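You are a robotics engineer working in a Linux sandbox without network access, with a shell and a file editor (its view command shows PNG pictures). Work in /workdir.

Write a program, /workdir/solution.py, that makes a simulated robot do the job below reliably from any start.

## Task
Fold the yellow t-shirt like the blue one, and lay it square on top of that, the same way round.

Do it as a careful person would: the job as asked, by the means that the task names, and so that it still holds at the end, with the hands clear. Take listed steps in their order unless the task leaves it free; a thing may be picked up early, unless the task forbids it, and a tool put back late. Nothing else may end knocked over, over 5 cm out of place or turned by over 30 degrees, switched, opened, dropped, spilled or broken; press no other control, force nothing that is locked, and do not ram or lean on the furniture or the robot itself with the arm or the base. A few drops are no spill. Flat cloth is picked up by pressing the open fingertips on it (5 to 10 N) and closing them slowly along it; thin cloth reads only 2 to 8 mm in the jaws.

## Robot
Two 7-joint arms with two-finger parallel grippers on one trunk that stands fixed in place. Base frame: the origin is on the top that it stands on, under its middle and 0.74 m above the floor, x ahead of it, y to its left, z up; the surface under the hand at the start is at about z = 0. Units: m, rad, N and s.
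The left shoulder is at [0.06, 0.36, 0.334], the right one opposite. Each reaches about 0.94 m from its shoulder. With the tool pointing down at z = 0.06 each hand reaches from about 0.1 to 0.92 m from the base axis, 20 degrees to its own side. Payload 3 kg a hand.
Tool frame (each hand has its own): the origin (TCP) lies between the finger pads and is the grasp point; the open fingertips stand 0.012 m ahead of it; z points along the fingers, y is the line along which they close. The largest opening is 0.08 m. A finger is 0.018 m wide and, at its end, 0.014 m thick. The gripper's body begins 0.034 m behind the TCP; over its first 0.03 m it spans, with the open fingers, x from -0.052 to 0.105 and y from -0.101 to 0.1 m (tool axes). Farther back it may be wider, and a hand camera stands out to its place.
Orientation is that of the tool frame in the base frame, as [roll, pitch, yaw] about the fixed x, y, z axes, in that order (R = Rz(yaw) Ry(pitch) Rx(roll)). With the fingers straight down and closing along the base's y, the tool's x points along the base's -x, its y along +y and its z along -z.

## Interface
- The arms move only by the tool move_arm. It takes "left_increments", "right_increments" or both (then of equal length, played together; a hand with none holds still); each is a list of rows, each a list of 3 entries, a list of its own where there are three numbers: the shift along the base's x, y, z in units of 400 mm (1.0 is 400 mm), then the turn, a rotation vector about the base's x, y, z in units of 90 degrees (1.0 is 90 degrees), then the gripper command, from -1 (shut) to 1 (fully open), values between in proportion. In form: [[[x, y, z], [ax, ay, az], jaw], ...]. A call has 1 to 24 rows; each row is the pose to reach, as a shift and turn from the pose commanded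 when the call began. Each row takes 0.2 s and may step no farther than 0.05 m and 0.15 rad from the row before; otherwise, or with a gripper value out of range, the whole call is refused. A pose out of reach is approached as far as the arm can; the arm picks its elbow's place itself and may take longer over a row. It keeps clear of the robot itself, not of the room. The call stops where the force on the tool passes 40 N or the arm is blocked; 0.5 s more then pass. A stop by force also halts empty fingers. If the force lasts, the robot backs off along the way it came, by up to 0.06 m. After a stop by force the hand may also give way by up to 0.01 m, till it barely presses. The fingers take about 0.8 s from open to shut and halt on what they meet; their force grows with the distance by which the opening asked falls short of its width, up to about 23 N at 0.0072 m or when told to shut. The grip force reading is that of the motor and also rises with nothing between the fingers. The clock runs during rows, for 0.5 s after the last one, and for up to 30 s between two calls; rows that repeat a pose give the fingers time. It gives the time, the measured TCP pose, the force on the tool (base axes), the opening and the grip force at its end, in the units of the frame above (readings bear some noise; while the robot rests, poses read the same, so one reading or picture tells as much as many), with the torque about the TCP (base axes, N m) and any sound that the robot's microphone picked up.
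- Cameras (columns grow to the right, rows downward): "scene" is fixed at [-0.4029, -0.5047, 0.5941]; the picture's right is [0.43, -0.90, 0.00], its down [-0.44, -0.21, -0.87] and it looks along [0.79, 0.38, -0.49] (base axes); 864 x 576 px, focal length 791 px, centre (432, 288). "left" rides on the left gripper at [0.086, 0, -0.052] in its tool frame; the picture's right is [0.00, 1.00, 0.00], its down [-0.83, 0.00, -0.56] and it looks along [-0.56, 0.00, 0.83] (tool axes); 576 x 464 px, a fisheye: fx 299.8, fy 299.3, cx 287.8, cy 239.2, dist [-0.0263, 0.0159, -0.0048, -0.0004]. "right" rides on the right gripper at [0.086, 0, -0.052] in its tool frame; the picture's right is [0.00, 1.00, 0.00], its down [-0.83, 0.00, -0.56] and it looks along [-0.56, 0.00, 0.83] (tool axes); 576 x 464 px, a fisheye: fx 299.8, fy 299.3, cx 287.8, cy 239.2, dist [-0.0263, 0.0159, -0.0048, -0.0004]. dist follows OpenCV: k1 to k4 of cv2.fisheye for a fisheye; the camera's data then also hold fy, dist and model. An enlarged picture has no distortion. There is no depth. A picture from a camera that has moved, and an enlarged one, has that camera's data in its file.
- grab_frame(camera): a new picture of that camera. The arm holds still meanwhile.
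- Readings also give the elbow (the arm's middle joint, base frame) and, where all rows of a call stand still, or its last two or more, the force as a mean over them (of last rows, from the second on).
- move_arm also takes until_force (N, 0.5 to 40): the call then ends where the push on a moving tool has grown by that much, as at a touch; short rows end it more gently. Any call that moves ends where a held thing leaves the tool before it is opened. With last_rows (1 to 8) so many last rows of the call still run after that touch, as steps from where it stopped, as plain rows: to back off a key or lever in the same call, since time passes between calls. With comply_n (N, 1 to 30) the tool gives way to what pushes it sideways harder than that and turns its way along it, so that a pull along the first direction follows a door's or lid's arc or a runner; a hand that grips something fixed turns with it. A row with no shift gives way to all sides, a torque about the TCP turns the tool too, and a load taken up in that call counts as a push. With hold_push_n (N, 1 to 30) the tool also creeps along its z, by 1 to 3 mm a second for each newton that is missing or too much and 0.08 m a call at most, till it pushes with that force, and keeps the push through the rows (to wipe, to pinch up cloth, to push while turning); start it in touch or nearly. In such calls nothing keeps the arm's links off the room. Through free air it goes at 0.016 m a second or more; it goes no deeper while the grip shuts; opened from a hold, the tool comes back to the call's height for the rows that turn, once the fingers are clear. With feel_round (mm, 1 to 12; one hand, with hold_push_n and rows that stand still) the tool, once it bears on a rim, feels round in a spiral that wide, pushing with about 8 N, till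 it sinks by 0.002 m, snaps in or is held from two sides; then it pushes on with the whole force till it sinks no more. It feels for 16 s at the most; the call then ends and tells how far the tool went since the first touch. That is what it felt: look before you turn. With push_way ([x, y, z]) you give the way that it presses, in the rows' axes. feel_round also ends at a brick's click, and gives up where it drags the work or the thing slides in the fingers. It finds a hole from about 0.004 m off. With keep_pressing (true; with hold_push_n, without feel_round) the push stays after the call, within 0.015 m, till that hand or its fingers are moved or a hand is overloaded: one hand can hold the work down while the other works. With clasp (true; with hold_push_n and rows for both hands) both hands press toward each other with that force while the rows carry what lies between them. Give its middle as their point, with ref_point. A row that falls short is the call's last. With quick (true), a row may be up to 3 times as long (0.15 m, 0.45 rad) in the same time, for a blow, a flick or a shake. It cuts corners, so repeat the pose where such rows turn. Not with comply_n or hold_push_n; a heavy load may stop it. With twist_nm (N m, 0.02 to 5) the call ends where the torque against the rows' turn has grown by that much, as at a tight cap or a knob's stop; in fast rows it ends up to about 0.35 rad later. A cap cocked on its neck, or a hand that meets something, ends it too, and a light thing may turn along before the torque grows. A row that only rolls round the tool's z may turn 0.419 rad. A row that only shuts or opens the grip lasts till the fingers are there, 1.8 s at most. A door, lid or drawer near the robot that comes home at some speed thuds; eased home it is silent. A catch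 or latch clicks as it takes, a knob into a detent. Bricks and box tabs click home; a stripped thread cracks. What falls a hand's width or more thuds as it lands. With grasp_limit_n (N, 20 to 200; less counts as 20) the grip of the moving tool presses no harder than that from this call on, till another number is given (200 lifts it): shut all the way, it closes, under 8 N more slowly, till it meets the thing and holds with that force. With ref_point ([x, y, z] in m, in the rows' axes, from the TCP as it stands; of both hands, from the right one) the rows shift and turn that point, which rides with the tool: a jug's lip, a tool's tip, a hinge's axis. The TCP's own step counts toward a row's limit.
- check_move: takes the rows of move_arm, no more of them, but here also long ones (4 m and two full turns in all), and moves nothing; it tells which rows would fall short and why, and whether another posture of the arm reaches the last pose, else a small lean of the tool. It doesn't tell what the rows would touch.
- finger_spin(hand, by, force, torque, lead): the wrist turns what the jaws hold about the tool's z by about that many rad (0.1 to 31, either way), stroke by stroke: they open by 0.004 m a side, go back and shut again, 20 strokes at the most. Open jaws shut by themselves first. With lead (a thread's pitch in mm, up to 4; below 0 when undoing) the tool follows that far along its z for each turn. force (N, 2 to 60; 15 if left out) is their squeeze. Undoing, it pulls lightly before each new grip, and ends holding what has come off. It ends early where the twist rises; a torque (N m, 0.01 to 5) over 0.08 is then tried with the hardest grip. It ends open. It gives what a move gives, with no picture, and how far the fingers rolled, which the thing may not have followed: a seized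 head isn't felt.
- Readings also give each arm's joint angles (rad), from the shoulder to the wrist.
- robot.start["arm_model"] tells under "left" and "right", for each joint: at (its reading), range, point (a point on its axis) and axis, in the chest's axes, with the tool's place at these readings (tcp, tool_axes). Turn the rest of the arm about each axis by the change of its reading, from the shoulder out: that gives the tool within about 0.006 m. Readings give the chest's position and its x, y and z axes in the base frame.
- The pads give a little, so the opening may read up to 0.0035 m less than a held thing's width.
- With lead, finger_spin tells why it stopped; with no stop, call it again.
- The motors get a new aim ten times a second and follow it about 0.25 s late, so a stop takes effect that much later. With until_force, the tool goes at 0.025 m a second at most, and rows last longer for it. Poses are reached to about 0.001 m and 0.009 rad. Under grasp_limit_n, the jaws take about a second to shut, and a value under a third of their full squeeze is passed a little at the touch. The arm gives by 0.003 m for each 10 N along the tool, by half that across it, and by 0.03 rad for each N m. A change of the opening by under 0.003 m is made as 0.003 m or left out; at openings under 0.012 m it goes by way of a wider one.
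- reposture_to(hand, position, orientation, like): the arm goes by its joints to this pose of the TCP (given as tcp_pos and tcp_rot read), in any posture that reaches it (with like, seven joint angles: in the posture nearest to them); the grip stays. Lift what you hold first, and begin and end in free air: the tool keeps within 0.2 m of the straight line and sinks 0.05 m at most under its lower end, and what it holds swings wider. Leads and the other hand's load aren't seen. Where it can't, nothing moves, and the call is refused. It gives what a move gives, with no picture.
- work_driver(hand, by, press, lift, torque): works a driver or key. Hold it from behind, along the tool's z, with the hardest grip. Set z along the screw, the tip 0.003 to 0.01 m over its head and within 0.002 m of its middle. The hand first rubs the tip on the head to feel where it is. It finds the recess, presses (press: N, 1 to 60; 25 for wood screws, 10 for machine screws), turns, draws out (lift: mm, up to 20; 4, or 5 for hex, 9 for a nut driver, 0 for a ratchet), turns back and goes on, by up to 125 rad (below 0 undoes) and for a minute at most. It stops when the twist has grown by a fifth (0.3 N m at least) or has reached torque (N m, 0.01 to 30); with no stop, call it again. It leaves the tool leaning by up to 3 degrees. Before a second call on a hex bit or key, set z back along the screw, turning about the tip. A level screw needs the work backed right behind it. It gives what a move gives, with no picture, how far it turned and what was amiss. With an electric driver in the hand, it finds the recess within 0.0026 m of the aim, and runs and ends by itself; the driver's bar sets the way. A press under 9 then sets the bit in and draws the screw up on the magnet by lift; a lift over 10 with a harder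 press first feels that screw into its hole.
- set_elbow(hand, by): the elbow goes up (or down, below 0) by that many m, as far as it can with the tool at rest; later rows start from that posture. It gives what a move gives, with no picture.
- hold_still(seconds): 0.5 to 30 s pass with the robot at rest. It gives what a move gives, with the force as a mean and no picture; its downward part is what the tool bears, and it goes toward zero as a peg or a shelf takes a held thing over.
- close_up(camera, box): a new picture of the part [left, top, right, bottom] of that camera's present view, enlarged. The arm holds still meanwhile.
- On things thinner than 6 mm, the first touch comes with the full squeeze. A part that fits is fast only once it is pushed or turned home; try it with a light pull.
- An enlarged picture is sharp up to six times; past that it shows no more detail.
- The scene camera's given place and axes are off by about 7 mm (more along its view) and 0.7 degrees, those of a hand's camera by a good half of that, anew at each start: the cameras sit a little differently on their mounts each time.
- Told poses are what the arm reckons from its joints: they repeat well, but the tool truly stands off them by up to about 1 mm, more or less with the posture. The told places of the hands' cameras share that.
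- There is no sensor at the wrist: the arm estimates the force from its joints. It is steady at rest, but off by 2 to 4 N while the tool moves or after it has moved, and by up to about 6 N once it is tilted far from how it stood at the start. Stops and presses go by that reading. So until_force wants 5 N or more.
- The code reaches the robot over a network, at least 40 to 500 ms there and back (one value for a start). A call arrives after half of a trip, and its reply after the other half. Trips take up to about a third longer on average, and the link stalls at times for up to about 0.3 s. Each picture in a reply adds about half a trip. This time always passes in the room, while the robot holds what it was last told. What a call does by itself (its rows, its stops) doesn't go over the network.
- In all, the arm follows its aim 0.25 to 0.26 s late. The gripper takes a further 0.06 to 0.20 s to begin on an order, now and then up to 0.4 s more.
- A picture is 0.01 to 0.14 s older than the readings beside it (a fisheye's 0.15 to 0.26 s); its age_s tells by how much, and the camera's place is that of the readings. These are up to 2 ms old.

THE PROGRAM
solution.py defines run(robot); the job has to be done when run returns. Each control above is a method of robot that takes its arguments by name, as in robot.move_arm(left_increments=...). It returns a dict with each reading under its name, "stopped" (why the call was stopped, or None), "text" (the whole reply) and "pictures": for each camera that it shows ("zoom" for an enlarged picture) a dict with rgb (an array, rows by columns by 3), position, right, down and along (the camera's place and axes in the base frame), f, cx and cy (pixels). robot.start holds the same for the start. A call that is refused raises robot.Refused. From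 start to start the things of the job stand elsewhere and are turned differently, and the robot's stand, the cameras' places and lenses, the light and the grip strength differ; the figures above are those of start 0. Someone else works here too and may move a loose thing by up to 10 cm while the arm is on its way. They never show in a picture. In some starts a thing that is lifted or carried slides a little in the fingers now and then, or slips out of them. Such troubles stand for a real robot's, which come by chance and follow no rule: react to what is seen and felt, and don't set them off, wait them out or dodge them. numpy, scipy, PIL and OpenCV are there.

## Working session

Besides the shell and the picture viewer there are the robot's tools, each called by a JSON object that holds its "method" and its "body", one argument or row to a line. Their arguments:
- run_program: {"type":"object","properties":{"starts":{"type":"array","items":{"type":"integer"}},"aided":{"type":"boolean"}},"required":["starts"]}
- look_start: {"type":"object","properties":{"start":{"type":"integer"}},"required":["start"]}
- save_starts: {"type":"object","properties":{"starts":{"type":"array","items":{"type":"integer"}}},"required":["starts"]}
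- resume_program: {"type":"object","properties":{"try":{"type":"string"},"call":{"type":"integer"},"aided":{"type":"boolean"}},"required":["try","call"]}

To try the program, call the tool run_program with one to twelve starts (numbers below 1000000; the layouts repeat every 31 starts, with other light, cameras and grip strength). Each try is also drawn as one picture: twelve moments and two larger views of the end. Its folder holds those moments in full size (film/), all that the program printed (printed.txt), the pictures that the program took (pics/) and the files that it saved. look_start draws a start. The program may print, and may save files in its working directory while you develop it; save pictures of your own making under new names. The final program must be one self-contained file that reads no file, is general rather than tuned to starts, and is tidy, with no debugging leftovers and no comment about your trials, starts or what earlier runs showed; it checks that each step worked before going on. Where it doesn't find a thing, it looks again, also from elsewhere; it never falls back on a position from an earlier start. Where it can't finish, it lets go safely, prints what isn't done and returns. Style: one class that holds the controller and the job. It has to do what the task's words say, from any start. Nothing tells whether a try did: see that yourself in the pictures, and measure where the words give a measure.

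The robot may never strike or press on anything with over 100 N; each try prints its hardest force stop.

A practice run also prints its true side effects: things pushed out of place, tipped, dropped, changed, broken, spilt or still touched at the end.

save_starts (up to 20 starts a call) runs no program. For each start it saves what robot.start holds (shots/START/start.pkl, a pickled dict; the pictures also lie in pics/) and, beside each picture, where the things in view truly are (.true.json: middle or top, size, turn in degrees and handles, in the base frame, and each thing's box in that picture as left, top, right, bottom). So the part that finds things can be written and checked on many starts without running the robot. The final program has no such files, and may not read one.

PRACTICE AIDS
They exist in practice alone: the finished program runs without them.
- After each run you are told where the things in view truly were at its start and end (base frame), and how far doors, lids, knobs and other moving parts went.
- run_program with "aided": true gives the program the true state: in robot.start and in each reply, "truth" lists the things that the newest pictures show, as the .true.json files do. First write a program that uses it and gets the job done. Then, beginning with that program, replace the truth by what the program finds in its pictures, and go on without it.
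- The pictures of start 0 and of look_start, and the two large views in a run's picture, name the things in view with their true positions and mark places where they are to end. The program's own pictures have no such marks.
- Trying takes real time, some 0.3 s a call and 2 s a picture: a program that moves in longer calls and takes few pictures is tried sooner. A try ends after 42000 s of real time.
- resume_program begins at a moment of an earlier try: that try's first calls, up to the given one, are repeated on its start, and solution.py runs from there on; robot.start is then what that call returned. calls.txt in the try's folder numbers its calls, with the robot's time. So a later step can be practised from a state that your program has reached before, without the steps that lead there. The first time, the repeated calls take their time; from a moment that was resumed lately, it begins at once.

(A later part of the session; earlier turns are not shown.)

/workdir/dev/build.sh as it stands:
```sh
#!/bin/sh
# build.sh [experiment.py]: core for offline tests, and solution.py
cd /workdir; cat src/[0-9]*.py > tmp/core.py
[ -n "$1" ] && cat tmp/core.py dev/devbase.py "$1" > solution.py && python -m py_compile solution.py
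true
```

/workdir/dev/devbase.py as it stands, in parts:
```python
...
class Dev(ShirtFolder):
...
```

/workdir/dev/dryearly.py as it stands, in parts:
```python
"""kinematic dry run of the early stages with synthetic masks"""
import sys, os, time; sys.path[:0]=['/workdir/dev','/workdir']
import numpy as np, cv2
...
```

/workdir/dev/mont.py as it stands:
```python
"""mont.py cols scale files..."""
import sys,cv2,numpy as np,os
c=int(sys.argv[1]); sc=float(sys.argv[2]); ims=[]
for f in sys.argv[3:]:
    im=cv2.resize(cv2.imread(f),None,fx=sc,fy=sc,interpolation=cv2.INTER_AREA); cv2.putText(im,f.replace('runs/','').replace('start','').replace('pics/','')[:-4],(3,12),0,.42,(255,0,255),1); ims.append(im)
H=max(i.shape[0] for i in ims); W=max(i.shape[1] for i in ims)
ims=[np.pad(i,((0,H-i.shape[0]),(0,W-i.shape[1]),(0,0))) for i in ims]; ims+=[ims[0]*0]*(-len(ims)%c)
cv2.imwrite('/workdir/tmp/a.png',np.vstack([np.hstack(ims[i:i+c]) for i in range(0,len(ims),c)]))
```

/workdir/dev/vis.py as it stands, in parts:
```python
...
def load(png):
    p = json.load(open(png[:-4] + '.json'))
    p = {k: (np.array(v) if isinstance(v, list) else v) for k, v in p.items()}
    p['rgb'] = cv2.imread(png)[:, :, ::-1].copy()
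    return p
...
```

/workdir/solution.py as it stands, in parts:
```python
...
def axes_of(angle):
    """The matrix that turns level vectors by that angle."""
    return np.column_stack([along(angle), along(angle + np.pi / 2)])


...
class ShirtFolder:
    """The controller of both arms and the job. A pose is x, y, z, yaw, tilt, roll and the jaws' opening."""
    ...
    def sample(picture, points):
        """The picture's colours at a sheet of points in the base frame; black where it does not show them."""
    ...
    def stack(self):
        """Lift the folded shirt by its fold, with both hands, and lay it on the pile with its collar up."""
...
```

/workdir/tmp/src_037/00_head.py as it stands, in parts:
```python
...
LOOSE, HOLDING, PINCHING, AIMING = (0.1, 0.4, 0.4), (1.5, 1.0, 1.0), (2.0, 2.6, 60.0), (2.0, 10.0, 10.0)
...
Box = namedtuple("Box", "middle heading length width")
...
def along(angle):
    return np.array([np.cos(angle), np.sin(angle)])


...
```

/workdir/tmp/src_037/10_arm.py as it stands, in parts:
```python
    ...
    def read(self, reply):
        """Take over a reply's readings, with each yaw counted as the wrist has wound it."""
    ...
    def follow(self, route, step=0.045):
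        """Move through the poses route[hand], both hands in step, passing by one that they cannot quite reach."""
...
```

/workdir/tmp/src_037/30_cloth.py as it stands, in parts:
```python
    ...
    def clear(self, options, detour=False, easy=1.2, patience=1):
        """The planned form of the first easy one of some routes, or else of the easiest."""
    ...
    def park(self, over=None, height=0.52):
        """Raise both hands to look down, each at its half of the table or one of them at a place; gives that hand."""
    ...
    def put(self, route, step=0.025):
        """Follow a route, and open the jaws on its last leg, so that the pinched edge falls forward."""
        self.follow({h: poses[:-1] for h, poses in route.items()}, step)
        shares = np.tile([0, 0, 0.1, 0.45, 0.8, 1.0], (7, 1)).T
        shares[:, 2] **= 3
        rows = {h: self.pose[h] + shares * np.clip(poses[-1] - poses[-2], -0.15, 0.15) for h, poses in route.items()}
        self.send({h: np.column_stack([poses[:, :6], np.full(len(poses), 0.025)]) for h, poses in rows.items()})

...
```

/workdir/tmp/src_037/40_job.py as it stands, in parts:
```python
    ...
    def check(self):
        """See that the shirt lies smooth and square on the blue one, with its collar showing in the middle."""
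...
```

```bash
cd /workdir && ls tmp | grep src_; ls runs/032_start31 | head -40; ls runs/037_start62/film; for f in tmp/src_031 tmp/src_033; do ls $f; done
```

```text
src_021
src_022
src_023
src_024
src_025
src_027
src_028
src_031
src_033
src_034
src_036
src_037
src_v1
calls.txt
film
film.png
log.txt
pics
printed.txt
solution.py
v01_tip.png
v02_tip.png
v03_slanting.png
v04_lie.png
v05_grips.png
v06_lie.png
v07_fold.png
v08_strip.png
v09_half.png
v10_hem.png
v11_hem.png
v12_packet.png
v13_carry.png
v14_packet.png
v15_carry.png
v16_square.png
v17_pull.png
v18_square.png
v19_packet.png
v20_side.png
v21_side.png
00_0s.png
01_29s.png
02_63s.png
03_84s.png
04_117s.png
05_161s.png
06_213s.png
07_270s.png
08_340s.png
09_382s.png
10_476s.png
11_581s.png
00_head.py
10_arm.py
20_sight.py
25_shirt.py
30_cloth.py
40_job.py
00_head.py
10_arm.py
20_sight.py
25_shirt.py
30_cloth.py
40_job.py
```

```bash
cd /workdir && python dev/mont.py 3 0.7 runs/037_start62/pics/168_scene.png runs/037_start62/pics/175_scene.png $(ls runs/036_start93/pics/*scene.png | tail -1) $(ls runs/036_start105/pics/*scene.png | tail -1) $(ls runs/032_start31/pics/*scene.png | tail -1) $(ls runs/032_start43/pics/*scene.png | tail -1)
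```

```text
(no output)
```

View /workdir/tmp/a.png

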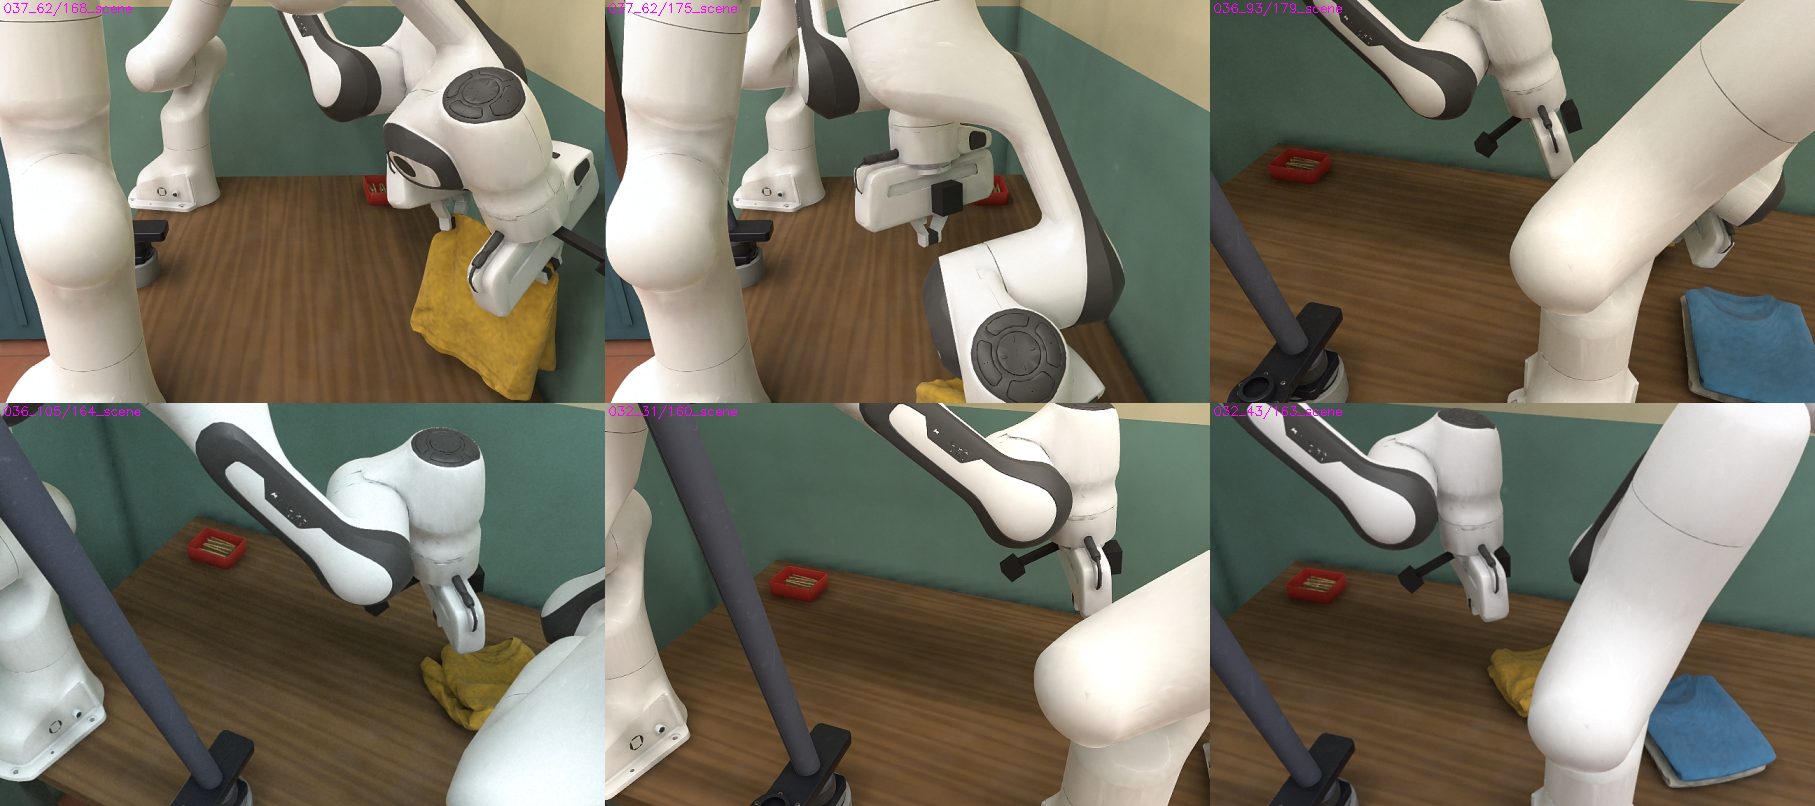

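```bash
cd /workdir && sed -n '/def carrying/,/def square_up/p' runs/032_start31/solution.py | head -80; sed -n '165,182p' runs/037_start62/calls.txt | cut -c1-200
```

```text
    def carrying(self, grips, start, spot, lead, end, hang):
        """The hands' ways that lift the folded shirt by its fold, trail it down at a spot and draw it on to the pile.

        The fold's middle goes from start by that spot to end, and the hands turn with it while the shirt hangs."""
        out, ahead = grips[lead].out, along(spot.heading)
        turn, rest = wrap(spot.heading - heading(out)), wrap(self.pile.heading - spot.heading)
        level = PILE_TOP * (self.beyond(self.pile, spot.middle + 0.85 * hang * ahead) < 0)
        stations = [(*(spot.middle + outward * hang * ahead), PILE_TOP + 0.034 + up * (hang + level - PILE_TOP), turn, roll)
                    for outward, up, roll in ((1.2, 1.15, 0), (1.17, 0.96, 0), (0.79, 0.82, 0), (0.38, 0.5, -0.16),
                                              (0.11, 0.14, -0.4), (0, 0, -0.4))]
        x, y, z = stations[0][:3]
        middle = np.array([(*start, 0.1, 0, 0), (*start, z, 0, 0),
                           (max(0.36, (start[0] + x) / 2), (start[1] + y) / 2, z + 0.01, 0.6 * turn, 0), *stations,
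                           (*end, stations[-1][2], turn + rest, -0.4)])
        ways = {}
        for h, grip in grips.items():
            way = middle.copy()
            way[:, :2] += (grip.place - start) @ left_of(out) * along(heading(out) + np.pi / 2 + way[:, 3]).T
            laid, home = way[-2:]
            if h == lead:
                halfway = laid + (home - laid) * [0.5, 0.5, 0, 0.7, 0]
                after = [laid, laid, halfway, home, home + [*(-0.05 * along(self.pile.heading)), 0.03, 0, 0]]
            else:
                away = laid + [0, 0.08 * SIDE[h], 0.16, 0, 0.4]
                away[:2] += unit(away[:2] - self.shoulder(h)) * max(0, 0.36 - np.linalg.norm(away[:2] - self.shoulder(h)))
                after = [laid + [*(-0.05 * ahead), 0.03, 0, 0]] + [away] * 4
            ways[h] = np.vstack([way[:-1], after])
        return ways

    def stack(self):
        """Lift the folded shirt by its fold, with both hands, and lay it on the pile with its collar up."""
        self.survey()
        self.pile = self.find_pile(self.close_look(self.pile.middle)) or self.pile
        _, mask, box = self.inspect(0.0)
        out, ahead = -along(box.heading), along(self.pile.heading)
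        pair, inner = self.end_grips(mask, out, 0.028, 0.003)
        start = box.middle + (inner - box.middle @ out) * out
        hang = inner - np.percentile(MAP[mask] @ out, 0.1)
        end = self.pile.middle - (hang / 2 - 0.001) * ahead
        grips = dict(zip(HANDS, pair[::int(np.sign(ahead[0]))]))
        options = self.staging(end, (pair[0].place - pair[1].place) @ left_of(out) / 2, hang)[:3]
        self.trace("carry", hang=hang, gaps=np.array([g.gap for g in pair]), points=[g.place for g in pair],
                   options=[(np.round(s.middle - end, 2).tolist(), round(s.heading - self.pile.heading, 2), round(s.cost, 3), h) for s, h in options])
        route = self.take(*((grips, self.carrying(grips, start, *option, end, hang)) for option in options), easy=7.0, patience=8)
        lead = min(HANDS, key=lambda h: route[h][-2, 2])
        self.trace("folding", lead=lead, drawn=route[lead][-2, :2] - route[lead][8, :2], pile=np.hstack(self.pile), end=np.array([route[h][8, 3:6] for h in HANDS]).ravel())
        self.follow({h: poses[:4] for h, poses in route.items()}, 0.028)
        self.trace("film")
        if not all(self.holds(h) for h in HANDS):
            raise Mess("the folded shirt slipped from the fingers")
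        self.shirt_at, self.collar = self.pile.middle, self.pile.heading
        self.follow({h: poses[4:9] for h, poses in route.items()}, 0.02)
        self.put({OTHER[lead]: route[OTHER[lead]][8:10]})
        self.follow({h: poses[10:11] for h, poses in route.items()})
        self.trace("film")
        self.put({h: poses[11:] for h, poses in route.items()}, 0.02)

    def square_up(self):
165 400.0 s move_arm
166 400.9 s move_arm
167 404.2 s move_arm
168 408.1 s move_arm
169 411.8 s move_arm
170 411.9 s grab_frame
171 415.4 s move_arm
172 416.5 s move_arm
173 420.9 s move_arm
174 421.0 s grab_frame
175 421.1 s grab_frame
176 424.2 s move_arm
177 424.2 s grab_frame
178 424.4 s close_up
179 428.0 s move_arm
180 431.4 s move_arm
181 432.4 s move_arm
182 433.3 s move_arm
```

```bash
cd /workdir && awk '$2>305 && $2<380' runs/037_start62/calls.txt | tr '\n' ';'; echo; awk '$1>300 && $1<380' runs/037_start62/log.txt | cut -c1-330; ls dev/e*.py; cat dev/e12.py | head -60
```

```text
114 307.9 s move_arm;115 311.6 s move_arm;116 314.0 s reposture_to;117 314.1 s grab_frame;118 314.2 s grab_frame;119 317.5 s move_arm;120 317.5 s grab_frame;121 317.6 s close_up;122 321.4 s move_arm;123 322.9 s reposture_to;124 323.0 s grab_frame;125 323.1 s close_up;126 335.5 s move_arm;127 339.6 s move_arm;128 343.0 s move_arm;129 344.0 s move_arm;130 344.9 s move_arm;131 345.9 s move_arm;132 347.6 s move_arm;133 351.0 s move_arm;134 354.2 s move_arm;135 354.2 s grab_frame;136 354.4 s grab_frame;137 354.4 s grab_frame;138 358.4 s move_arm;139 359.2 s move_arm;140 361.2 s move_arm;141 362.5 s move_arm;142 362.6 s grab_frame;143 362.7 s grab_frame;144 362.8 s grab_frame;145 367.0 s move_arm;146 369.5 s move_arm;147 373.3 s move_arm;148 376.6 s move_arm;149 376.7 s grab_frame;150 376.8 s close_up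;151 377.0 s grab_frame;152 377.1 s close_up;
 303.4  2557 plan cost=0.088 worst=0.0
 314.0  2565 <left> cross 0.0 [[0.308, -0.193, 0.013], [0.374, -0.17, 0.009], [0.297, -0.07, 0.014], [0.41, -0.09, 0.005]] neck [0.367, -0.169, 0.002] open 0.25 top 0.048 rect  
 314.0  2566 survey table=[ 0.66  -0.91   0.476] walls=[-0.2    0.66  -0.93   0.496] pile=[ 0.235 -0.592  0.075  0.213  0.174] shirt=[ 0.353 -0.079]
 314.0  2566 plan cost=0.032 worst=0.0
 317.5  2569 plan cost=0.036 worst=0.0
 322.9  2574 packet box=[ 0.355 -0.081 -1.638  0.203  0.18 ] over=0.012 fill=1.02
 322.9  2574 carry hang=0.181 gaps=[0.038 0.04 ] options=[([0.23, 0.2, 0.51, 0.0, 0.05], 'right'), ([0.19, 0.17, 0.39, 0.03, 0.07], 'right')]
 322.9  2581   faults [(1, 'arms', 0.007), (6, 'r.wall', 0.023), (6, 'arms', 0.007), (7, 'r.wall', 0.024)] {'left': [[0.34, -0.03, 0.31, -2.76, 0.12, 0.23], [0.35, -0.27, 0.23, -4.13, 0.2, 0.04]], 'right': [[0.44, -0.24, 0.31, 2.45, 0.4, 0.4], [0.11, -0.68, 0.1, 1.63, -0.24, -0.28]]}
 322.9  2582 plan cost=8.511 worst=0.008
 344.0  2637 press z=[19.1 19.5] push=[3.1 3.7] gave=[1.1   1.161]
 344.9  2652 press z=[18.3 19.5] push=[3.8 3.6] gave=[1.203 1.623]
 345.9  2668 press z=[18.3 19.3] push=[3.9 4.8] gave=[1.937 1.884]
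 347.6  2704 pinched l:[ 0.289 -0.004  0.019 -0.009  0.019 -0.114] F[-0.7, 0.6, 7.1] w=0.0073 q=[0.6, 0.4, 0.3, 2.6, -0.5, 0.1, 1.4] r:[ 0.435 -0.014  0.019  2.784 -0.421  0.107] F[-0.8, 3.9, 4.1] w=0.0075 q=[0.8, 0.6, -0.2, 2.1, 0.5, 0.9, -2.5]
 347.6  2704 folding lead=right drawn=[-0.268 -0.207] pile=[ 0.235 -0.593  0.069  0.216  0.177] end=[-0.998 -0.27   0.391  2.14  -0.303 -0.385]
 354.2  2819 <left> cross 0.005 [[0.533, -0.276, 0.036], [0.624, -0.361, 0.036], [0.544, -0.263, 0.112], [0.625, -0.311, 0.124]] neck [0.603, -0.286, 0.043] open 0.1 top 0.25 rect [[0.483, -0.24], [0.606, -0.381], [0.666, -0.329], [0.521, -0.217]] 
 354.2  2821 <right> cross 0.005 [[0.533, -0.274, 0.036], [0.623, -0.362, 0.036], [0.544, -0.263, 0.112], [0.625, -0.31, 0.124]] neck [0.602, -0.287, 0.043] open 0.1 top 0.25 rect [[0.483, -0.24], [0.606, -0.382], [0.667, -0.328], [0.546, -0.218]] 
 354.2  2824 <scene> cross 0.005 [[0.533, -0.273, 0.036], [0.624, -0.358, 0.036], [0.544, -0.263, 0.113], [0.624, -0.31, 0.124]] neck [0.602, -0.286, 0.043] open 0.1 top 0.251 rect [[0.485, -0.237], [0.606, -0.379], [0.666, -0.328], [0.521, -0.217]] 
 354.2  2824 state film l:[ 0.531 -0.231  0.235 -1.009 -0.335 -0.056] F[-2.6, -2.7, -2.2] w=0.0066 q=[0.7, 0.6, 0.2, 1.6, -0.0, 0.6, -0.1] r:[ 0.611 -0.354  0.236  2.163  0.061 -0.592] F[-2.0, -0.6, 0.0] w=0.0068 q=[0.4, 0.0, -0.4, 2.4, 1.1, 0.3, -3.1]
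 362.5  2969 <left> cross 0.002 [[0.494, -0.293, 0.008], [0.573, -0.404, 0.012], [0.443, -0.328, 0.017], [0.492, -0.395, 0.019]] neck [0.535, -0.322, 0.005] open 0.24 top 0.087 rect [[0.327, -0.356], [0.433, -0.48], [0.581, -0.394], [0.452, -0.253]] 
 362.5  2969     folded white t-shirt [0.244, -0.592, 0.01] {'yaw': -89.0}
 362.5  2969     folded blue t-shirt [0.232, -0.598, 0.031] {'yaw': -87.0}
 362.5  2971     folded white t-shirt [0.244, -0.592, 0.01] {'yaw': -89.0}
 362.5  2971     folded blue t-shirt [0.232, -0.598, 0.031] {'yaw': -87.0}
 362.5  2973     folded white t-shirt [0.244, -0.592, 0.01] {'yaw': -89.0}
 362.5  2973     folded blue t-shirt [0.232, -0.598, 0.031] {'yaw': -87.0}
 362.5  2973 state film l:[ 0.346 -0.27   0.234 -0.997 -0.126 -0.016] F[0.3, -1.8, -0.9] w=0.0 q=[1.0, 0.5, 0.1, 1.7, -0.1, 0.8, 0.2] r:[ 0.432 -0.473  0.074  2.144 -0.325 -0.388] F[-0.4, 0.0, -1.6] w=0.0068 q=[0.2, 0.2, -0.6, 2.6, 1.1, 0.7, -3.5]
 369.5  3084 plan cost=0.384 worst=0.001
 376.6  3089 <right> cross -0.0 [[0.337, -0.557, 0.027], [0.332, -0.696, 0.034], [0.273, -0.56, 0.057], [0.267, -0.647, 0.063]] neck [0.332, -0.618, 0.024] open 0.26 top 0.082 rect [[0.138, -0.527], [0.142, -0.682], [0.337, -0.699], [0.316, -0.495]] 
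 376.6  3090 square miss=0.018 shift=[-0.007  0.006] turn=0.04
 376.6  3092 packet box=[ 0.24  -0.596  0.024  0.201  0.178] over=0.012 fill=1.032
 376.6  3092 plan cost=0.04 worst=0.0
 376.6  3098 check front=0.7 offset=[-0.01   0.009] bare=0.057 rough=0.11599999666213989 miss=0.019 turn=-0.045 size=[0.212 0.2  ]
dev/e1.py
dev/e10.py
dev/e11.py
dev/e12.py
dev/e13.py
dev/e14.py
dev/e15.py
dev/e2.py
dev/e3.py
dev/e4.py
dev/e5.py
dev/e6.py
dev/e7.py
dev/e8.py
dev/e9.py
dev/endpile.py


class Enough(Exception):
    pass


class Timed(Dev):
    def take_lowest(self, hand):
        if self.state['time'] > 270:
            raise Enough
        return super().take_lowest(hand)

    def turn_over(self, *a):
        if self.state['time'] > 370:
            raise Enough
        return super().turn_over(*a)

    def shake_out(self):
        if self.state['time'] > 200:
            raise Enough
        super().shake_out()


def run(robot):
    x = Timed(robot)
    try:
        x.work(4)
    except Enough:
        x.trace('enough')
        x.let_go()
```

```bash
cd /workdir && cat > dev/e16.py <<'E'


def run(robot):
    import json
    L = open('/workdir/tmp/variants.txt').read().splitlines()
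    open('/workdir/tmp/variants.txt', 'w').write('\n'.join(L[1:]))
    pts, step = json.loads(L[0])
    x = Dev(robot)
    x.late = True
    x.pile = Box(np.array([0.235, -0.593]), 0.069, 0.216, 0.177)
    x.table, x.walls = np.array([0.66, -0.91, 0.476]), np.array([-0.2, 0.66, -0.93, 0.496])
    x.opening['left'] = 0.0
    x.shirt_at, x.collar = x.pile.middle, x.pile.heading
    print(L[0])
    p0 = x.pose['right'].copy()
    p1 = np.array([0.164, -0.68, 0.074, p0[3] - 0.5, -0.24, -0.3, 0.0])
    route = []
    for px, py, pz, share in pts:
        route.append(np.r_[px, py, pz, (p0 + share * (p1 - p0))[3:]])
    route.append(route[-1] + np.r_[-0.05 * along(0.069), 0.03, 0, 0, 0, 0])
    x.put({'right': np.array(route)}, step)
    try:
        x.trace = lambda *w, t=x.trace, **k: t('chk', *w[1:], **k) if w[0] == 'check' else t(*w, **k)
        x.check()
        print('OK')
    except Trouble as e:
        print(e)
    print(''.join(l for l in open('log.txt') if ' chk ' in l or 'packet' in l or 'folded' in l))
E
cat > tmp/variants.txt <<'E'
[[[0.34,-0.505,0.074,0.3],[0.164,-0.68,0.074,1]],0.02]
[[[0.38,-0.513,0.1,0.25],[0.27,-0.598,0.11,0.75],[0.164,-0.68,0.074,1]],0.02]
[[[0.34,-0.505,0.095,0.3],[0.25,-0.595,0.1,0.75],[0.164,-0.68,0.074,1]],0.02]
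E
dev/build.sh dev/e16.py
```

```text
(no output)
```

{"method": "resume_program", "body": {
  "try": "037_start62",
  "call": 141,
  "aided": true
}}

```text
start 62: the program ran to its end; ended at 377 s after 6 calls; force stops 0; side effects: none; picture: runs/038_start62/film.png
truly, at the start (base frame, m): yellow t-shirt middle [0.261, -0.151, 0.022], its own corners (two of the hem, then the upper outer ends) [[0.22, -0.189, 0.003], [0.263, -0.144, 0.002], [0.311, -0.2, 0.001], [0.184, -0.055, 0.002]], the middle of its top edge [0.294, -0.104, 0.002], 22% lying open; folded blue t-shirt middle [0.232, -0.598, 0.031], turned -87.0 degrees; folded white t-shirt middle [0.244, -0.592, 0.01], turned -89.0 degrees
truly, at the end (base frame, m): yellow t-shirt middle [0.222, -0.589, 0.054], its own corners (two of the hem, then the upper outer ends) [[0.313, -0.518, 0.046], [0.341, -0.65, 0.056], [0.247, -0.538, 0.058], [0.261, -0.626, 0.062]], the middle of its top edge [0.331, -0.582, 0.045], 27% lying open
[[[0.34,-0.505,0.074,0.3],[0.164,-0.68,0.074,1]],0.02]
OK
 376.4    60 packet box=[ 0.232 -0.582  0.199  0.212  0.178] over=0.013 fill=1.014
 376.4    60 chk front=0.786 offset=[0.002 0.007] bare=0.006 rough=0.1340000033378601 miss=0.02 turn=0.13 size=[0.227 0.193]
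```

{"method": "resume_program", "body": {
  "try": "037_start62",
  "call": 141,
  "aided": true
}}

```text
start 62: the program ran to its end; ended at 377 s after 6 calls; force stops 0; side effects: none; picture: runs/039_start62/film.png
truly, at the start (base frame, m): yellow t-shirt middle [0.261, -0.151, 0.022], its own corners (two of the hem, then the upper outer ends) [[0.22, -0.189, 0.003], [0.263, -0.144, 0.002], [0.311, -0.2, 0.001], [0.184, -0.055, 0.002]], the middle of its top edge [0.294, -0.104, 0.002], 22% lying open; folded blue t-shirt middle [0.232, -0.598, 0.031], turned -87.0 degrees; folded white t-shirt middle [0.244, -0.592, 0.01], turned -89.0 degrees
truly, at the end (base frame, m): yellow t-shirt middle [0.231, -0.595, 0.055], its own corners (two of the hem, then the upper outer ends) [[0.328, -0.533, 0.048], [0.341, -0.678, 0.048], [0.262, -0.551, 0.056], [0.267, -0.636, 0.061]], the middle of its top edge [0.341, -0.596, 0.045], 27% lying open
[[[0.38,-0.513,0.1,0.25],[0.27,-0.598,0.11,0.75],[0.164,-0.68,0.074,1]],0.02]
OK
 376.7    71 packet box=[ 0.24  -0.584  0.1    0.214  0.187] over=0.011 fill=1.003
 376.7    71 chk front=0.819 offset=[0.    0.008] bare=0.0 rough=0.1340000033378601 miss=0.022 turn=0.031 size=[0.226 0.204]
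```

{"method": "resume_program", "body": {
  "try": "037_start62",
  "call": 141,
  "aided": true
}}

```text
start 62: the program ran to its end; ended at 377 s after 6 calls; force stops 0; side effects: none; picture: runs/040_start62/film.png
truly, at the start (base frame, m): yellow t-shirt middle [0.261, -0.151, 0.022], its own corners (two of the hem, then the upper outer ends) [[0.22, -0.189, 0.003], [0.263, -0.144, 0.002], [0.311, -0.2, 0.001], [0.184, -0.055, 0.002]], the middle of its top edge [0.294, -0.104, 0.002], 22% lying open; folded blue t-shirt middle [0.232, -0.598, 0.031], turned -87.0 degrees; folded white t-shirt middle [0.244, -0.592, 0.01], turned -89.0 degrees
truly, at the end (base frame, m): yellow t-shirt middle [0.222, -0.587, 0.054], its own corners (two of the hem, then the upper outer ends) [[0.31, -0.514, 0.046], [0.341, -0.652, 0.052], [0.246, -0.537, 0.055], [0.262, -0.623, 0.063]], the middle of its top edge [0.331, -0.576, 0.044], 27% lying open
[[[0.34,-0.505,0.095,0.3],[0.25,-0.595,0.1,0.75],[0.164,-0.68,0.074,1]],0.02]
the shirt does not lie square on the pile
 376.7    63 packet box=[ 0.231 -0.579  0.216  0.213  0.179] over=0.012 fill=1.01
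 376.7    63 chk front=0.837 offset=[0.002 0.005] bare=0.002 rough=0.13699999451637268 miss=0.023 turn=0.147 size=[0.228 0.194]
```

```bash
cd /workdir; cat > dev/res.py <<'E'
"""res.py x y h runs... : last zoom of each run around the pile"""
import sys; sys.path[:0]=['/workdir/dev','/workdir']
import numpy as np, cv2, glob, vis
from solution import *
x=ShirtFolder.__new__(ShirtFolder); N=380; R=.16; v=np.array(sys.argv[1:4],float); ims=[]
for r in sys.argv[4:]:
    p=vis.load(sorted(glob.glob(f'/workdir/runs/{r}_*/pics/*zoom.png'))[-1])
    g=np.stack(np.meshgrid(np.linspace(R,-R,N),np.linspace(R,-R,N),indexing='ij'),2)@axes_of(v[2]).T+v[:2]
    im=np.ascontiguousarray(x.sample(p,np.dstack([g,np.full(g.shape[:2],.045)]))[...,::-1])
    a,b=int(.0885/R*N/2),int(.108/R*N/2); cv2.rectangle(im,(N//2-a,N//2-b),(N//2+a,N//2+b),(255,255,0))
    cv2.putText(im,r,(4,16),0,.55,(255,0,255),1); ims.append(im)
ims+=[ims[0]*0]*(-len(ims)%4)
cv2.imwrite('tmp/a.png',np.vstack([np.hstack(ims[i:i+4]) for i in range(0,len(ims),4)]))
E
python dev/res.py 0.235 -0.593 0.069 038 039 040
```

```text
(no output)
```

View /workdir/tmp/a.png

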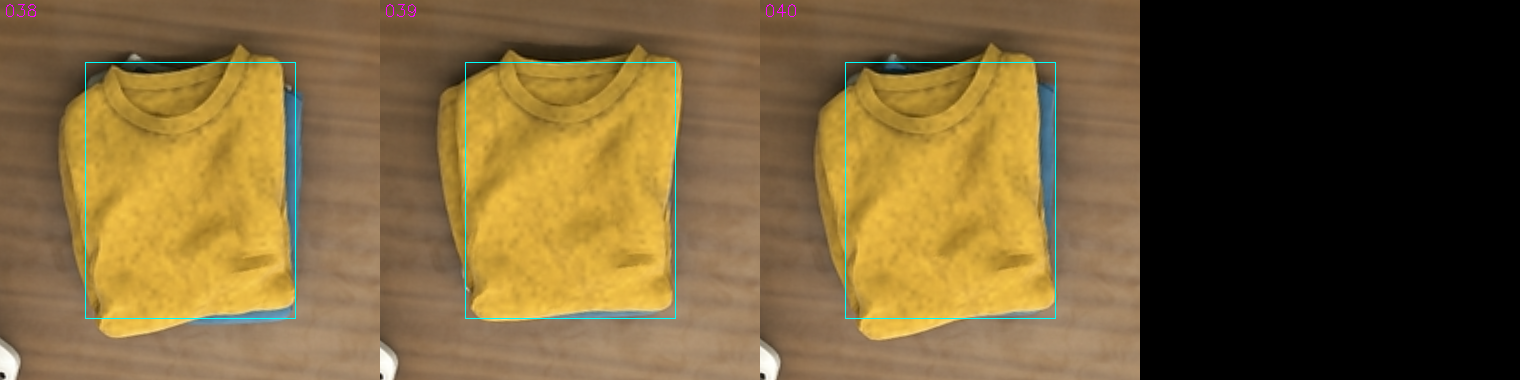

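```bash
cd /workdir && cat > tmp/variants.txt <<'E'
[[[0.298,-0.5765,0.074,0.7],[0.164,-0.68,0.074,1]],0.02]
[[[0.38,-0.514,0.11,0.25],[0.29,-0.585,0.125,0.7],[0.21,-0.648,0.085,0.95],[0.16,-0.686,0.074,1]],0.02]
[[[0.38,-0.514,0.1,0.25],[0.3,-0.577,0.105,0.7],[0.22,-0.64,0.074,0.95],[0.16,-0.686,0.07,1]],0.02]
[[[0.364,-0.526,0.105,0.35],[0.16,-0.686,0.074,1]],0.02]
[[[0.38,-0.514,0.12,0.25],[0.27,-0.6,0.14,0.7],[0.16,-0.686,0.074,1]],0.02]
E
```

```text
(no output)
```

{"method": "resume_program", "body": {
  "try": "037_start62",
  "call": 141
}}

```text
start 62: the program ran to its end; ended at 377 s after 6 calls; force stops 0; side effects: none; picture: runs/041_start62/film.png
truly, at the start (base frame, m): yellow t-shirt middle [0.261, -0.151, 0.022], its own corners (two of the hem, then the upper outer ends) [[0.22, -0.189, 0.003], [0.263, -0.144, 0.002], [0.311, -0.2, 0.001], [0.184, -0.055, 0.002]], the middle of its top edge [0.294, -0.104, 0.002], 22% lying open; folded blue t-shirt middle [0.232, -0.598, 0.031], turned -87.0 degrees; folded white t-shirt middle [0.244, -0.592, 0.01], turned -89.0 degrees
truly, at the end (base frame, m): yellow t-shirt middle [0.233, -0.597, 0.055], its own corners (two of the hem, then the upper outer ends) [[0.334, -0.542, 0.048], [0.341, -0.678, 0.055], [0.264, -0.552, 0.058], [0.266, -0.64, 0.062]], the middle of its top edge [0.341, -0.603, 0.046], 27% lying open
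[[[0.298,-0.5765,0.074,0.7],[0.164,-0.68,0.074,1]],0.02]
OK
 376.4    60 packet box=[ 0.243 -0.587  0.091  0.212  0.189] over=0.011 fill=1.005
 376.4    60 chk front=0.772 offset=[0.001 0.011] bare=0.0 rough=0.13699999451637268 miss=0.019 turn=0.022 size=[0.223 0.205]
```

{"method": "resume_program", "body": {
  "try": "037_start62",
  "call": 141
}}

```text
start 62: the program ran to its end; ended at 377 s after 6 calls; force stops 0; side effects: none; picture: runs/042_start62/film.png
truly, at the start (base frame, m): yellow t-shirt middle [0.261, -0.151, 0.022], its own corners (two of the hem, then the upper outer ends) [[0.22, -0.189, 0.003], [0.263, -0.144, 0.002], [0.311, -0.2, 0.001], [0.184, -0.055, 0.002]], the middle of its top edge [0.294, -0.104, 0.002], 22% lying open; folded blue t-shirt middle [0.232, -0.598, 0.031], turned -87.0 degrees; folded white t-shirt middle [0.244, -0.592, 0.01], turned -89.0 degrees
truly, at the end (base frame, m): yellow t-shirt middle [0.228, -0.601, 0.055], its own corners (two of the hem, then the upper outer ends) [[0.327, -0.54, 0.048], [0.336, -0.685, 0.049], [0.259, -0.556, 0.056], [0.262, -0.642, 0.063]], the middle of its top edge [0.337, -0.604, 0.046], 28% lying open
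[[[0.38,-0.514,0.11,0.25],[0.29,-0.585,0.125,0.7],[0.21,-0.648,0.085,0.95],[0.16,-0.686,0.074,1]],0.02]
OK
 377.0    73 packet box=[ 0.238 -0.59   0.088  0.214  0.19 ] over=0.01 fill=0.996
 377.0    73 chk front=0.824 offset=[0.001 0.009] bare=0.0 rough=0.14000000059604645 miss=0.018 turn=0.019 size=[0.226 0.206]
```

{"method": "resume_program", "body": {
  "try": "037_start62",
  "call": 141
}}

```text
start 62: the program ran to its end; ended at 379 s after 7 calls; force stops 0; side effects: none; picture: runs/043_start62/film.png
truly, at the start (base frame, m): yellow t-shirt middle [0.261, -0.151, 0.022], its own corners (two of the hem, then the upper outer ends) [[0.22, -0.189, 0.003], [0.263, -0.144, 0.002], [0.311, -0.2, 0.001], [0.184, -0.055, 0.002]], the middle of its top edge [0.294, -0.104, 0.002], 22% lying open; folded blue t-shirt middle [0.232, -0.598, 0.031], turned -87.0 degrees; folded white t-shirt middle [0.244, -0.592, 0.01], turned -89.0 degrees
truly, at the end (base frame, m): yellow t-shirt middle [0.23, -0.603, 0.055], its own corners (two of the hem, then the upper outer ends) [[0.33, -0.543, 0.048], [0.337, -0.686, 0.047], [0.262, -0.56, 0.055], [0.263, -0.648, 0.064]], the middle of its top edge [0.339, -0.61, 0.047], 28% lying open
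[[[0.38,-0.514,0.1,0.25],[0.3,-0.577,0.105,0.7],[0.22,-0.64,0.074,0.95],[0.16,-0.686,0.07,1]],0.02]
the shirt is not of the blue one's size
 378.6    62 packet box=[ 0.239 -0.591  0.067  0.213  0.191] over=0.011 fill=0.999
 378.6    62 chk front=0.811 offset=[0.002 0.012] bare=0.0 rough=0.1379999965429306 miss=0.018 turn=-0.002 size=[0.226 0.211]
```

{"method": "resume_program", "body": {
  "try": "037_start62",
  "call": 141
}}

```text
start 62: the program ran to its end; ended at 378 s after 7 calls; force stops 0; side effects: none; picture: runs/044_start62/film.png
truly, at the start (base frame, m): yellow t-shirt middle [0.261, -0.151, 0.022], its own corners (two of the hem, then the upper outer ends) [[0.22, -0.189, 0.003], [0.263, -0.144, 0.002], [0.311, -0.2, 0.001], [0.184, -0.055, 0.002]], the middle of its top edge [0.294, -0.104, 0.002], 22% lying open; folded blue t-shirt middle [0.232, -0.598, 0.031], turned -87.0 degrees; folded white t-shirt middle [0.244, -0.592, 0.01], turned -89.0 degrees
truly, at the end (base frame, m): yellow t-shirt middle [0.227, -0.601, 0.055], its own corners (two of the hem, then the upper outer ends) [[0.325, -0.541, 0.048], [0.337, -0.683, 0.049], [0.258, -0.555, 0.055], [0.262, -0.643, 0.063]], the middle of its top edge [0.337, -0.604, 0.046], 27% lying open
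[[[0.364,-0.526,0.105,0.35],[0.16,-0.686,0.074,1]],0.02]
OK
 378.2    64 packet box=[ 0.237 -0.59   0.103  0.214  0.189] over=0.011 fill=0.999
 378.2    64 chk front=0.804 offset=[0.001 0.011] bare=0.0 rough=0.1420000046491623 miss=0.018 turn=0.034 size=[0.226 0.207]
```

{"method": "resume_program", "body": {
  "try": "037_start62",
  "call": 141
}}

```text
start 62: the program ran to its end; ended at 377 s after 6 calls; force stops 0; side effects: none; picture: runs/045_start62/film.png
truly, at the start (base frame, m): yellow t-shirt middle [0.261, -0.151, 0.022], its own corners (two of the hem, then the upper outer ends) [[0.22, -0.189, 0.003], [0.263, -0.144, 0.002], [0.311, -0.2, 0.001], [0.184, -0.055, 0.002]], the middle of its top edge [0.294, -0.104, 0.002], 22% lying open; folded blue t-shirt middle [0.232, -0.598, 0.031], turned -87.0 degrees; folded white t-shirt middle [0.244, -0.592, 0.01], turned -89.0 degrees
truly, at the end (base frame, m): yellow t-shirt middle [0.226, -0.598, 0.055], its own corners (two of the hem, then the upper outer ends) [[0.323, -0.536, 0.048], [0.339, -0.676, 0.056], [0.256, -0.552, 0.056], [0.26, -0.637, 0.063]], the middle of its top edge [0.336, -0.596, 0.045], 27% lying open
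[[[0.38,-0.514,0.12,0.25],[0.27,-0.6,0.14,0.7],[0.16,-0.686,0.074,1]],0.02]
OK
 377.0    59 packet box=[ 0.237 -0.589  0.118  0.216  0.187] over=0.009 fill=0.995
 377.0    59 chk front=0.826 offset=[0.002 0.006] bare=0.0 rough=0.1289999932050705 miss=0.018 turn=0.049 size=[0.227 0.203]
```

```bash
cd /workdir; python dev/res.py 0.235 -0.593 0.069 039 041 042 043 044 045
```

```text
(no output)
```

View /workdir/tmp/a.png

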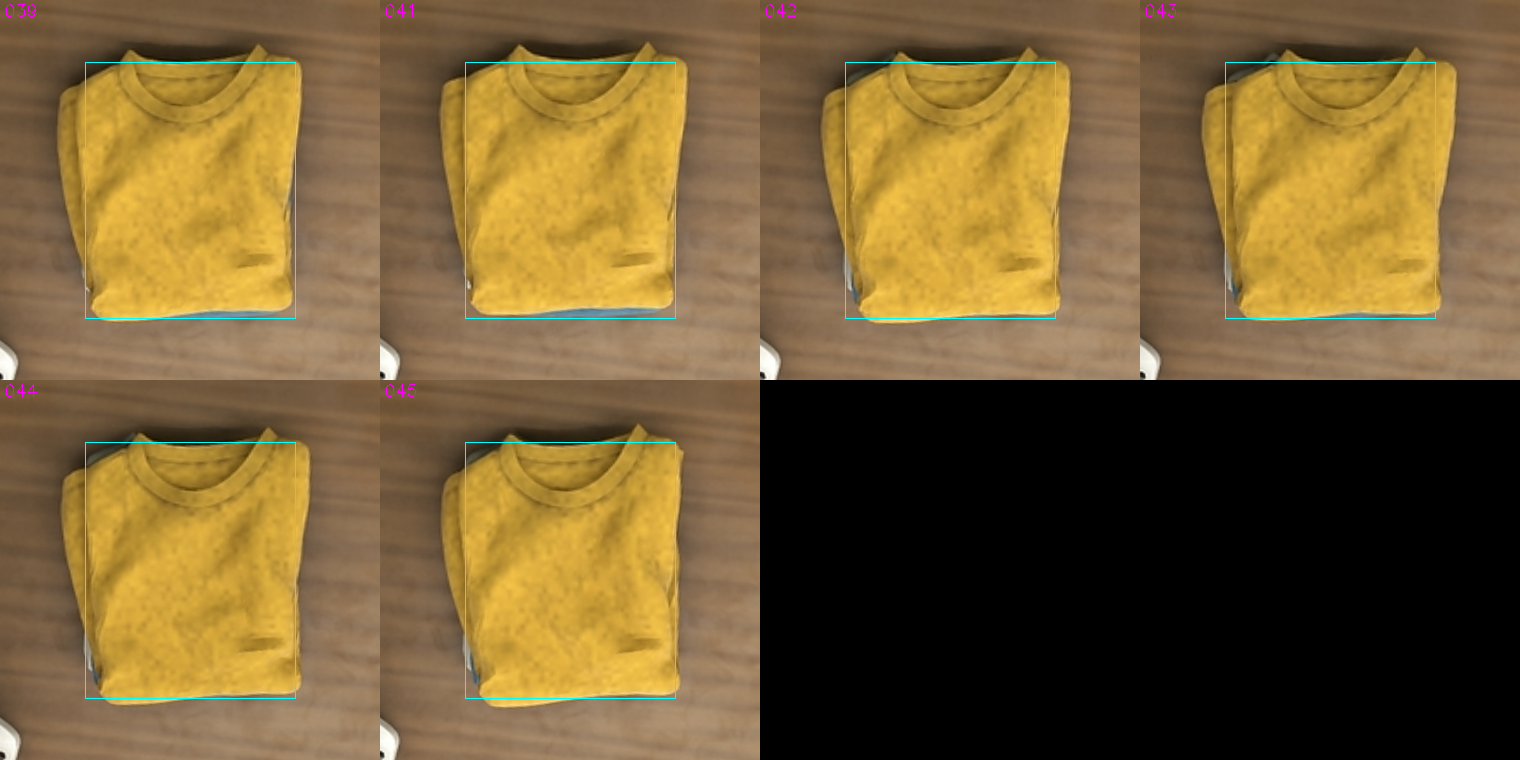

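```bash
cd /workdir && cat > dev/e17.py <<'E'


def run(robot):
    import json
    L = open('/workdir/tmp/variants.txt').read().splitlines()
    open('/workdir/tmp/variants.txt', 'w').write('\n'.join(L[1:]))
    pats = json.loads(L[0])
    pts, step = [[0.38,-0.514,0.1,0.25],[0.3,-0.577,0.105,0.7],[0.22,-0.64,0.074,0.95],[0.16,-0.686,0.07,1]], 0.02
    x = Dev(robot)
    x.late = True
    x.pile = Box(np.array([0.235, -0.593]), 0.069, 0.216, 0.177)
    x.table, x.walls = np.array([0.66, -0.91, 0.476]), np.array([-0.2, 0.66, -0.93, 0.496])
    x.opening['left'] = 0.0
    x.shirt_at, x.collar = x.pile.middle, x.pile.heading
    print(L[0])
    p0 = x.pose['right'].copy()
    p1 = np.array([0.164, -0.68, 0.074, p0[3] - 0.5, -0.24, -0.3, 0.0])
    route = []
    for px, py, pz, share in pts:
        route.append(np.r_[px, py, pz, (p0 + share * (p1 - p0))[3:]])
    route.append(route[-1] + np.r_[-0.05 * along(0.069), 0.03, 0, 0, 0, 0])
    x.put({'right': np.array(route)}, step)
    x.park(x.pile.middle)
    ax = axes_of(0.069)
    route = [np.r_[x.pile.middle + ax @ [a, 0.0885 + 0.009 + s], z, 0.069 + np.pi / 2, 0, 0, o] for a, s, z, o in pats]
    r = x.clear([({'right': route}, [LOOSE] + [PINCHING] * len(route))], True, patience=4)['right']
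    print(np.round(r, 2))
    x.follow({'right': r[:2]})
    x.follow({'right': r[2:]}, 0.012)
    try:
        x.trace = lambda *w, t=x.trace, **k: t('chk', *w[1:], **k) if w[0] == 'check' else t(*w, **k)
        x.check()
        print('OK')
    except Trouble as e:
        print(e)
    print(''.join(l for l in open('log.txt') if ' chk ' in l or 'packet' in l or 'folded' in l))
E
cat > tmp/variants.txt <<'E'
[[0.045,0.04,0.1,0.05],[0.045,0.04,0.035,0.05],[0.045,0.0,0.035,0.05],[0.045,0.0,0.035,0.05],[0.045,0.03,0.04,0.05],[0.045,0.035,0.1,0.05]]
[[0.045,0.04,0.1,0.05],[0.045,0.04,0.04,0.05],[0.045,0.003,0.04,0.05],[0.045,-0.004,0.055,0.05],[0.045,-0.016,0.055,0.05],[0.045,0.02,0.06,0.05],[0.045,0.035,0.1,0.05]]
E
dev/build.sh dev/e17.py
```

```text
(no output)
```

{"method": "resume_program", "body": {
  "try": "037_start62",
  "call": 141
}}

```text
start 62: the program ran to its end; ended at 394 s after 10 calls; force stops 0; side effects: none; picture: runs/046_start62/film.png
truly, at the start (base frame, m): yellow t-shirt middle [0.261, -0.151, 0.022], its own corners (two of the hem, then the upper outer ends) [[0.22, -0.189, 0.003], [0.263, -0.144, 0.002], [0.311, -0.2, 0.001], [0.184, -0.055, 0.002]], the middle of its top edge [0.294, -0.104, 0.002], 22% lying open; folded blue t-shirt middle [0.232, -0.598, 0.031], turned -87.0 degrees; folded white t-shirt middle [0.244, -0.592, 0.01], turned -89.0 degrees
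truly, at the end (base frame, m): yellow t-shirt middle [0.23, -0.605, 0.054], its own corners (two of the hem, then the upper outer ends) [[0.331, -0.543, 0.048], [0.337, -0.688, 0.046], [0.26, -0.566, 0.049], [0.263, -0.651, 0.063]], the middle of its top edge [0.338, -0.615, 0.046], 27% lying open
[[0.045,0.04,0.1,0.05],[0.045,0.04,0.035,0.05],[0.045,0.0,0.035,0.05],[0.045,0.0,0.035,0.05],[0.045,0.03,0.04,0.05],[0.045,0.035,0.1,0.05]]
[[ 0.4  -0.58  0.31  1.44 -0.14  0.1   0.06]
 [ 0.27 -0.45  0.1   1.84 -0.58  0.    0.05]
 [ 0.27 -0.45  0.04  1.81 -0.47  0.    0.05]
 [ 0.27 -0.49  0.04  1.72 -0.29  0.    0.05]
 [ 0.27 -0.49  0.04  1.72 -0.28  0.    0.05]
 [ 0.27 -0.46  0.04  1.79 -0.45  0.    0.05]
 [ 0.27 -0.46  0.1   1.83 -0.57  0.    0.05]]
the shirt is not of the blue one's size
 393.7   108 packet box=[ 0.238 -0.594  0.072  0.212  0.192] over=0.013 fill=0.997
 393.7   108 chk front=0.394 offset=[0.003 0.013] bare=0.0 rough=0.17399999499320984 miss=0.019 turn=0.003 size=[0.224 0.212]
```

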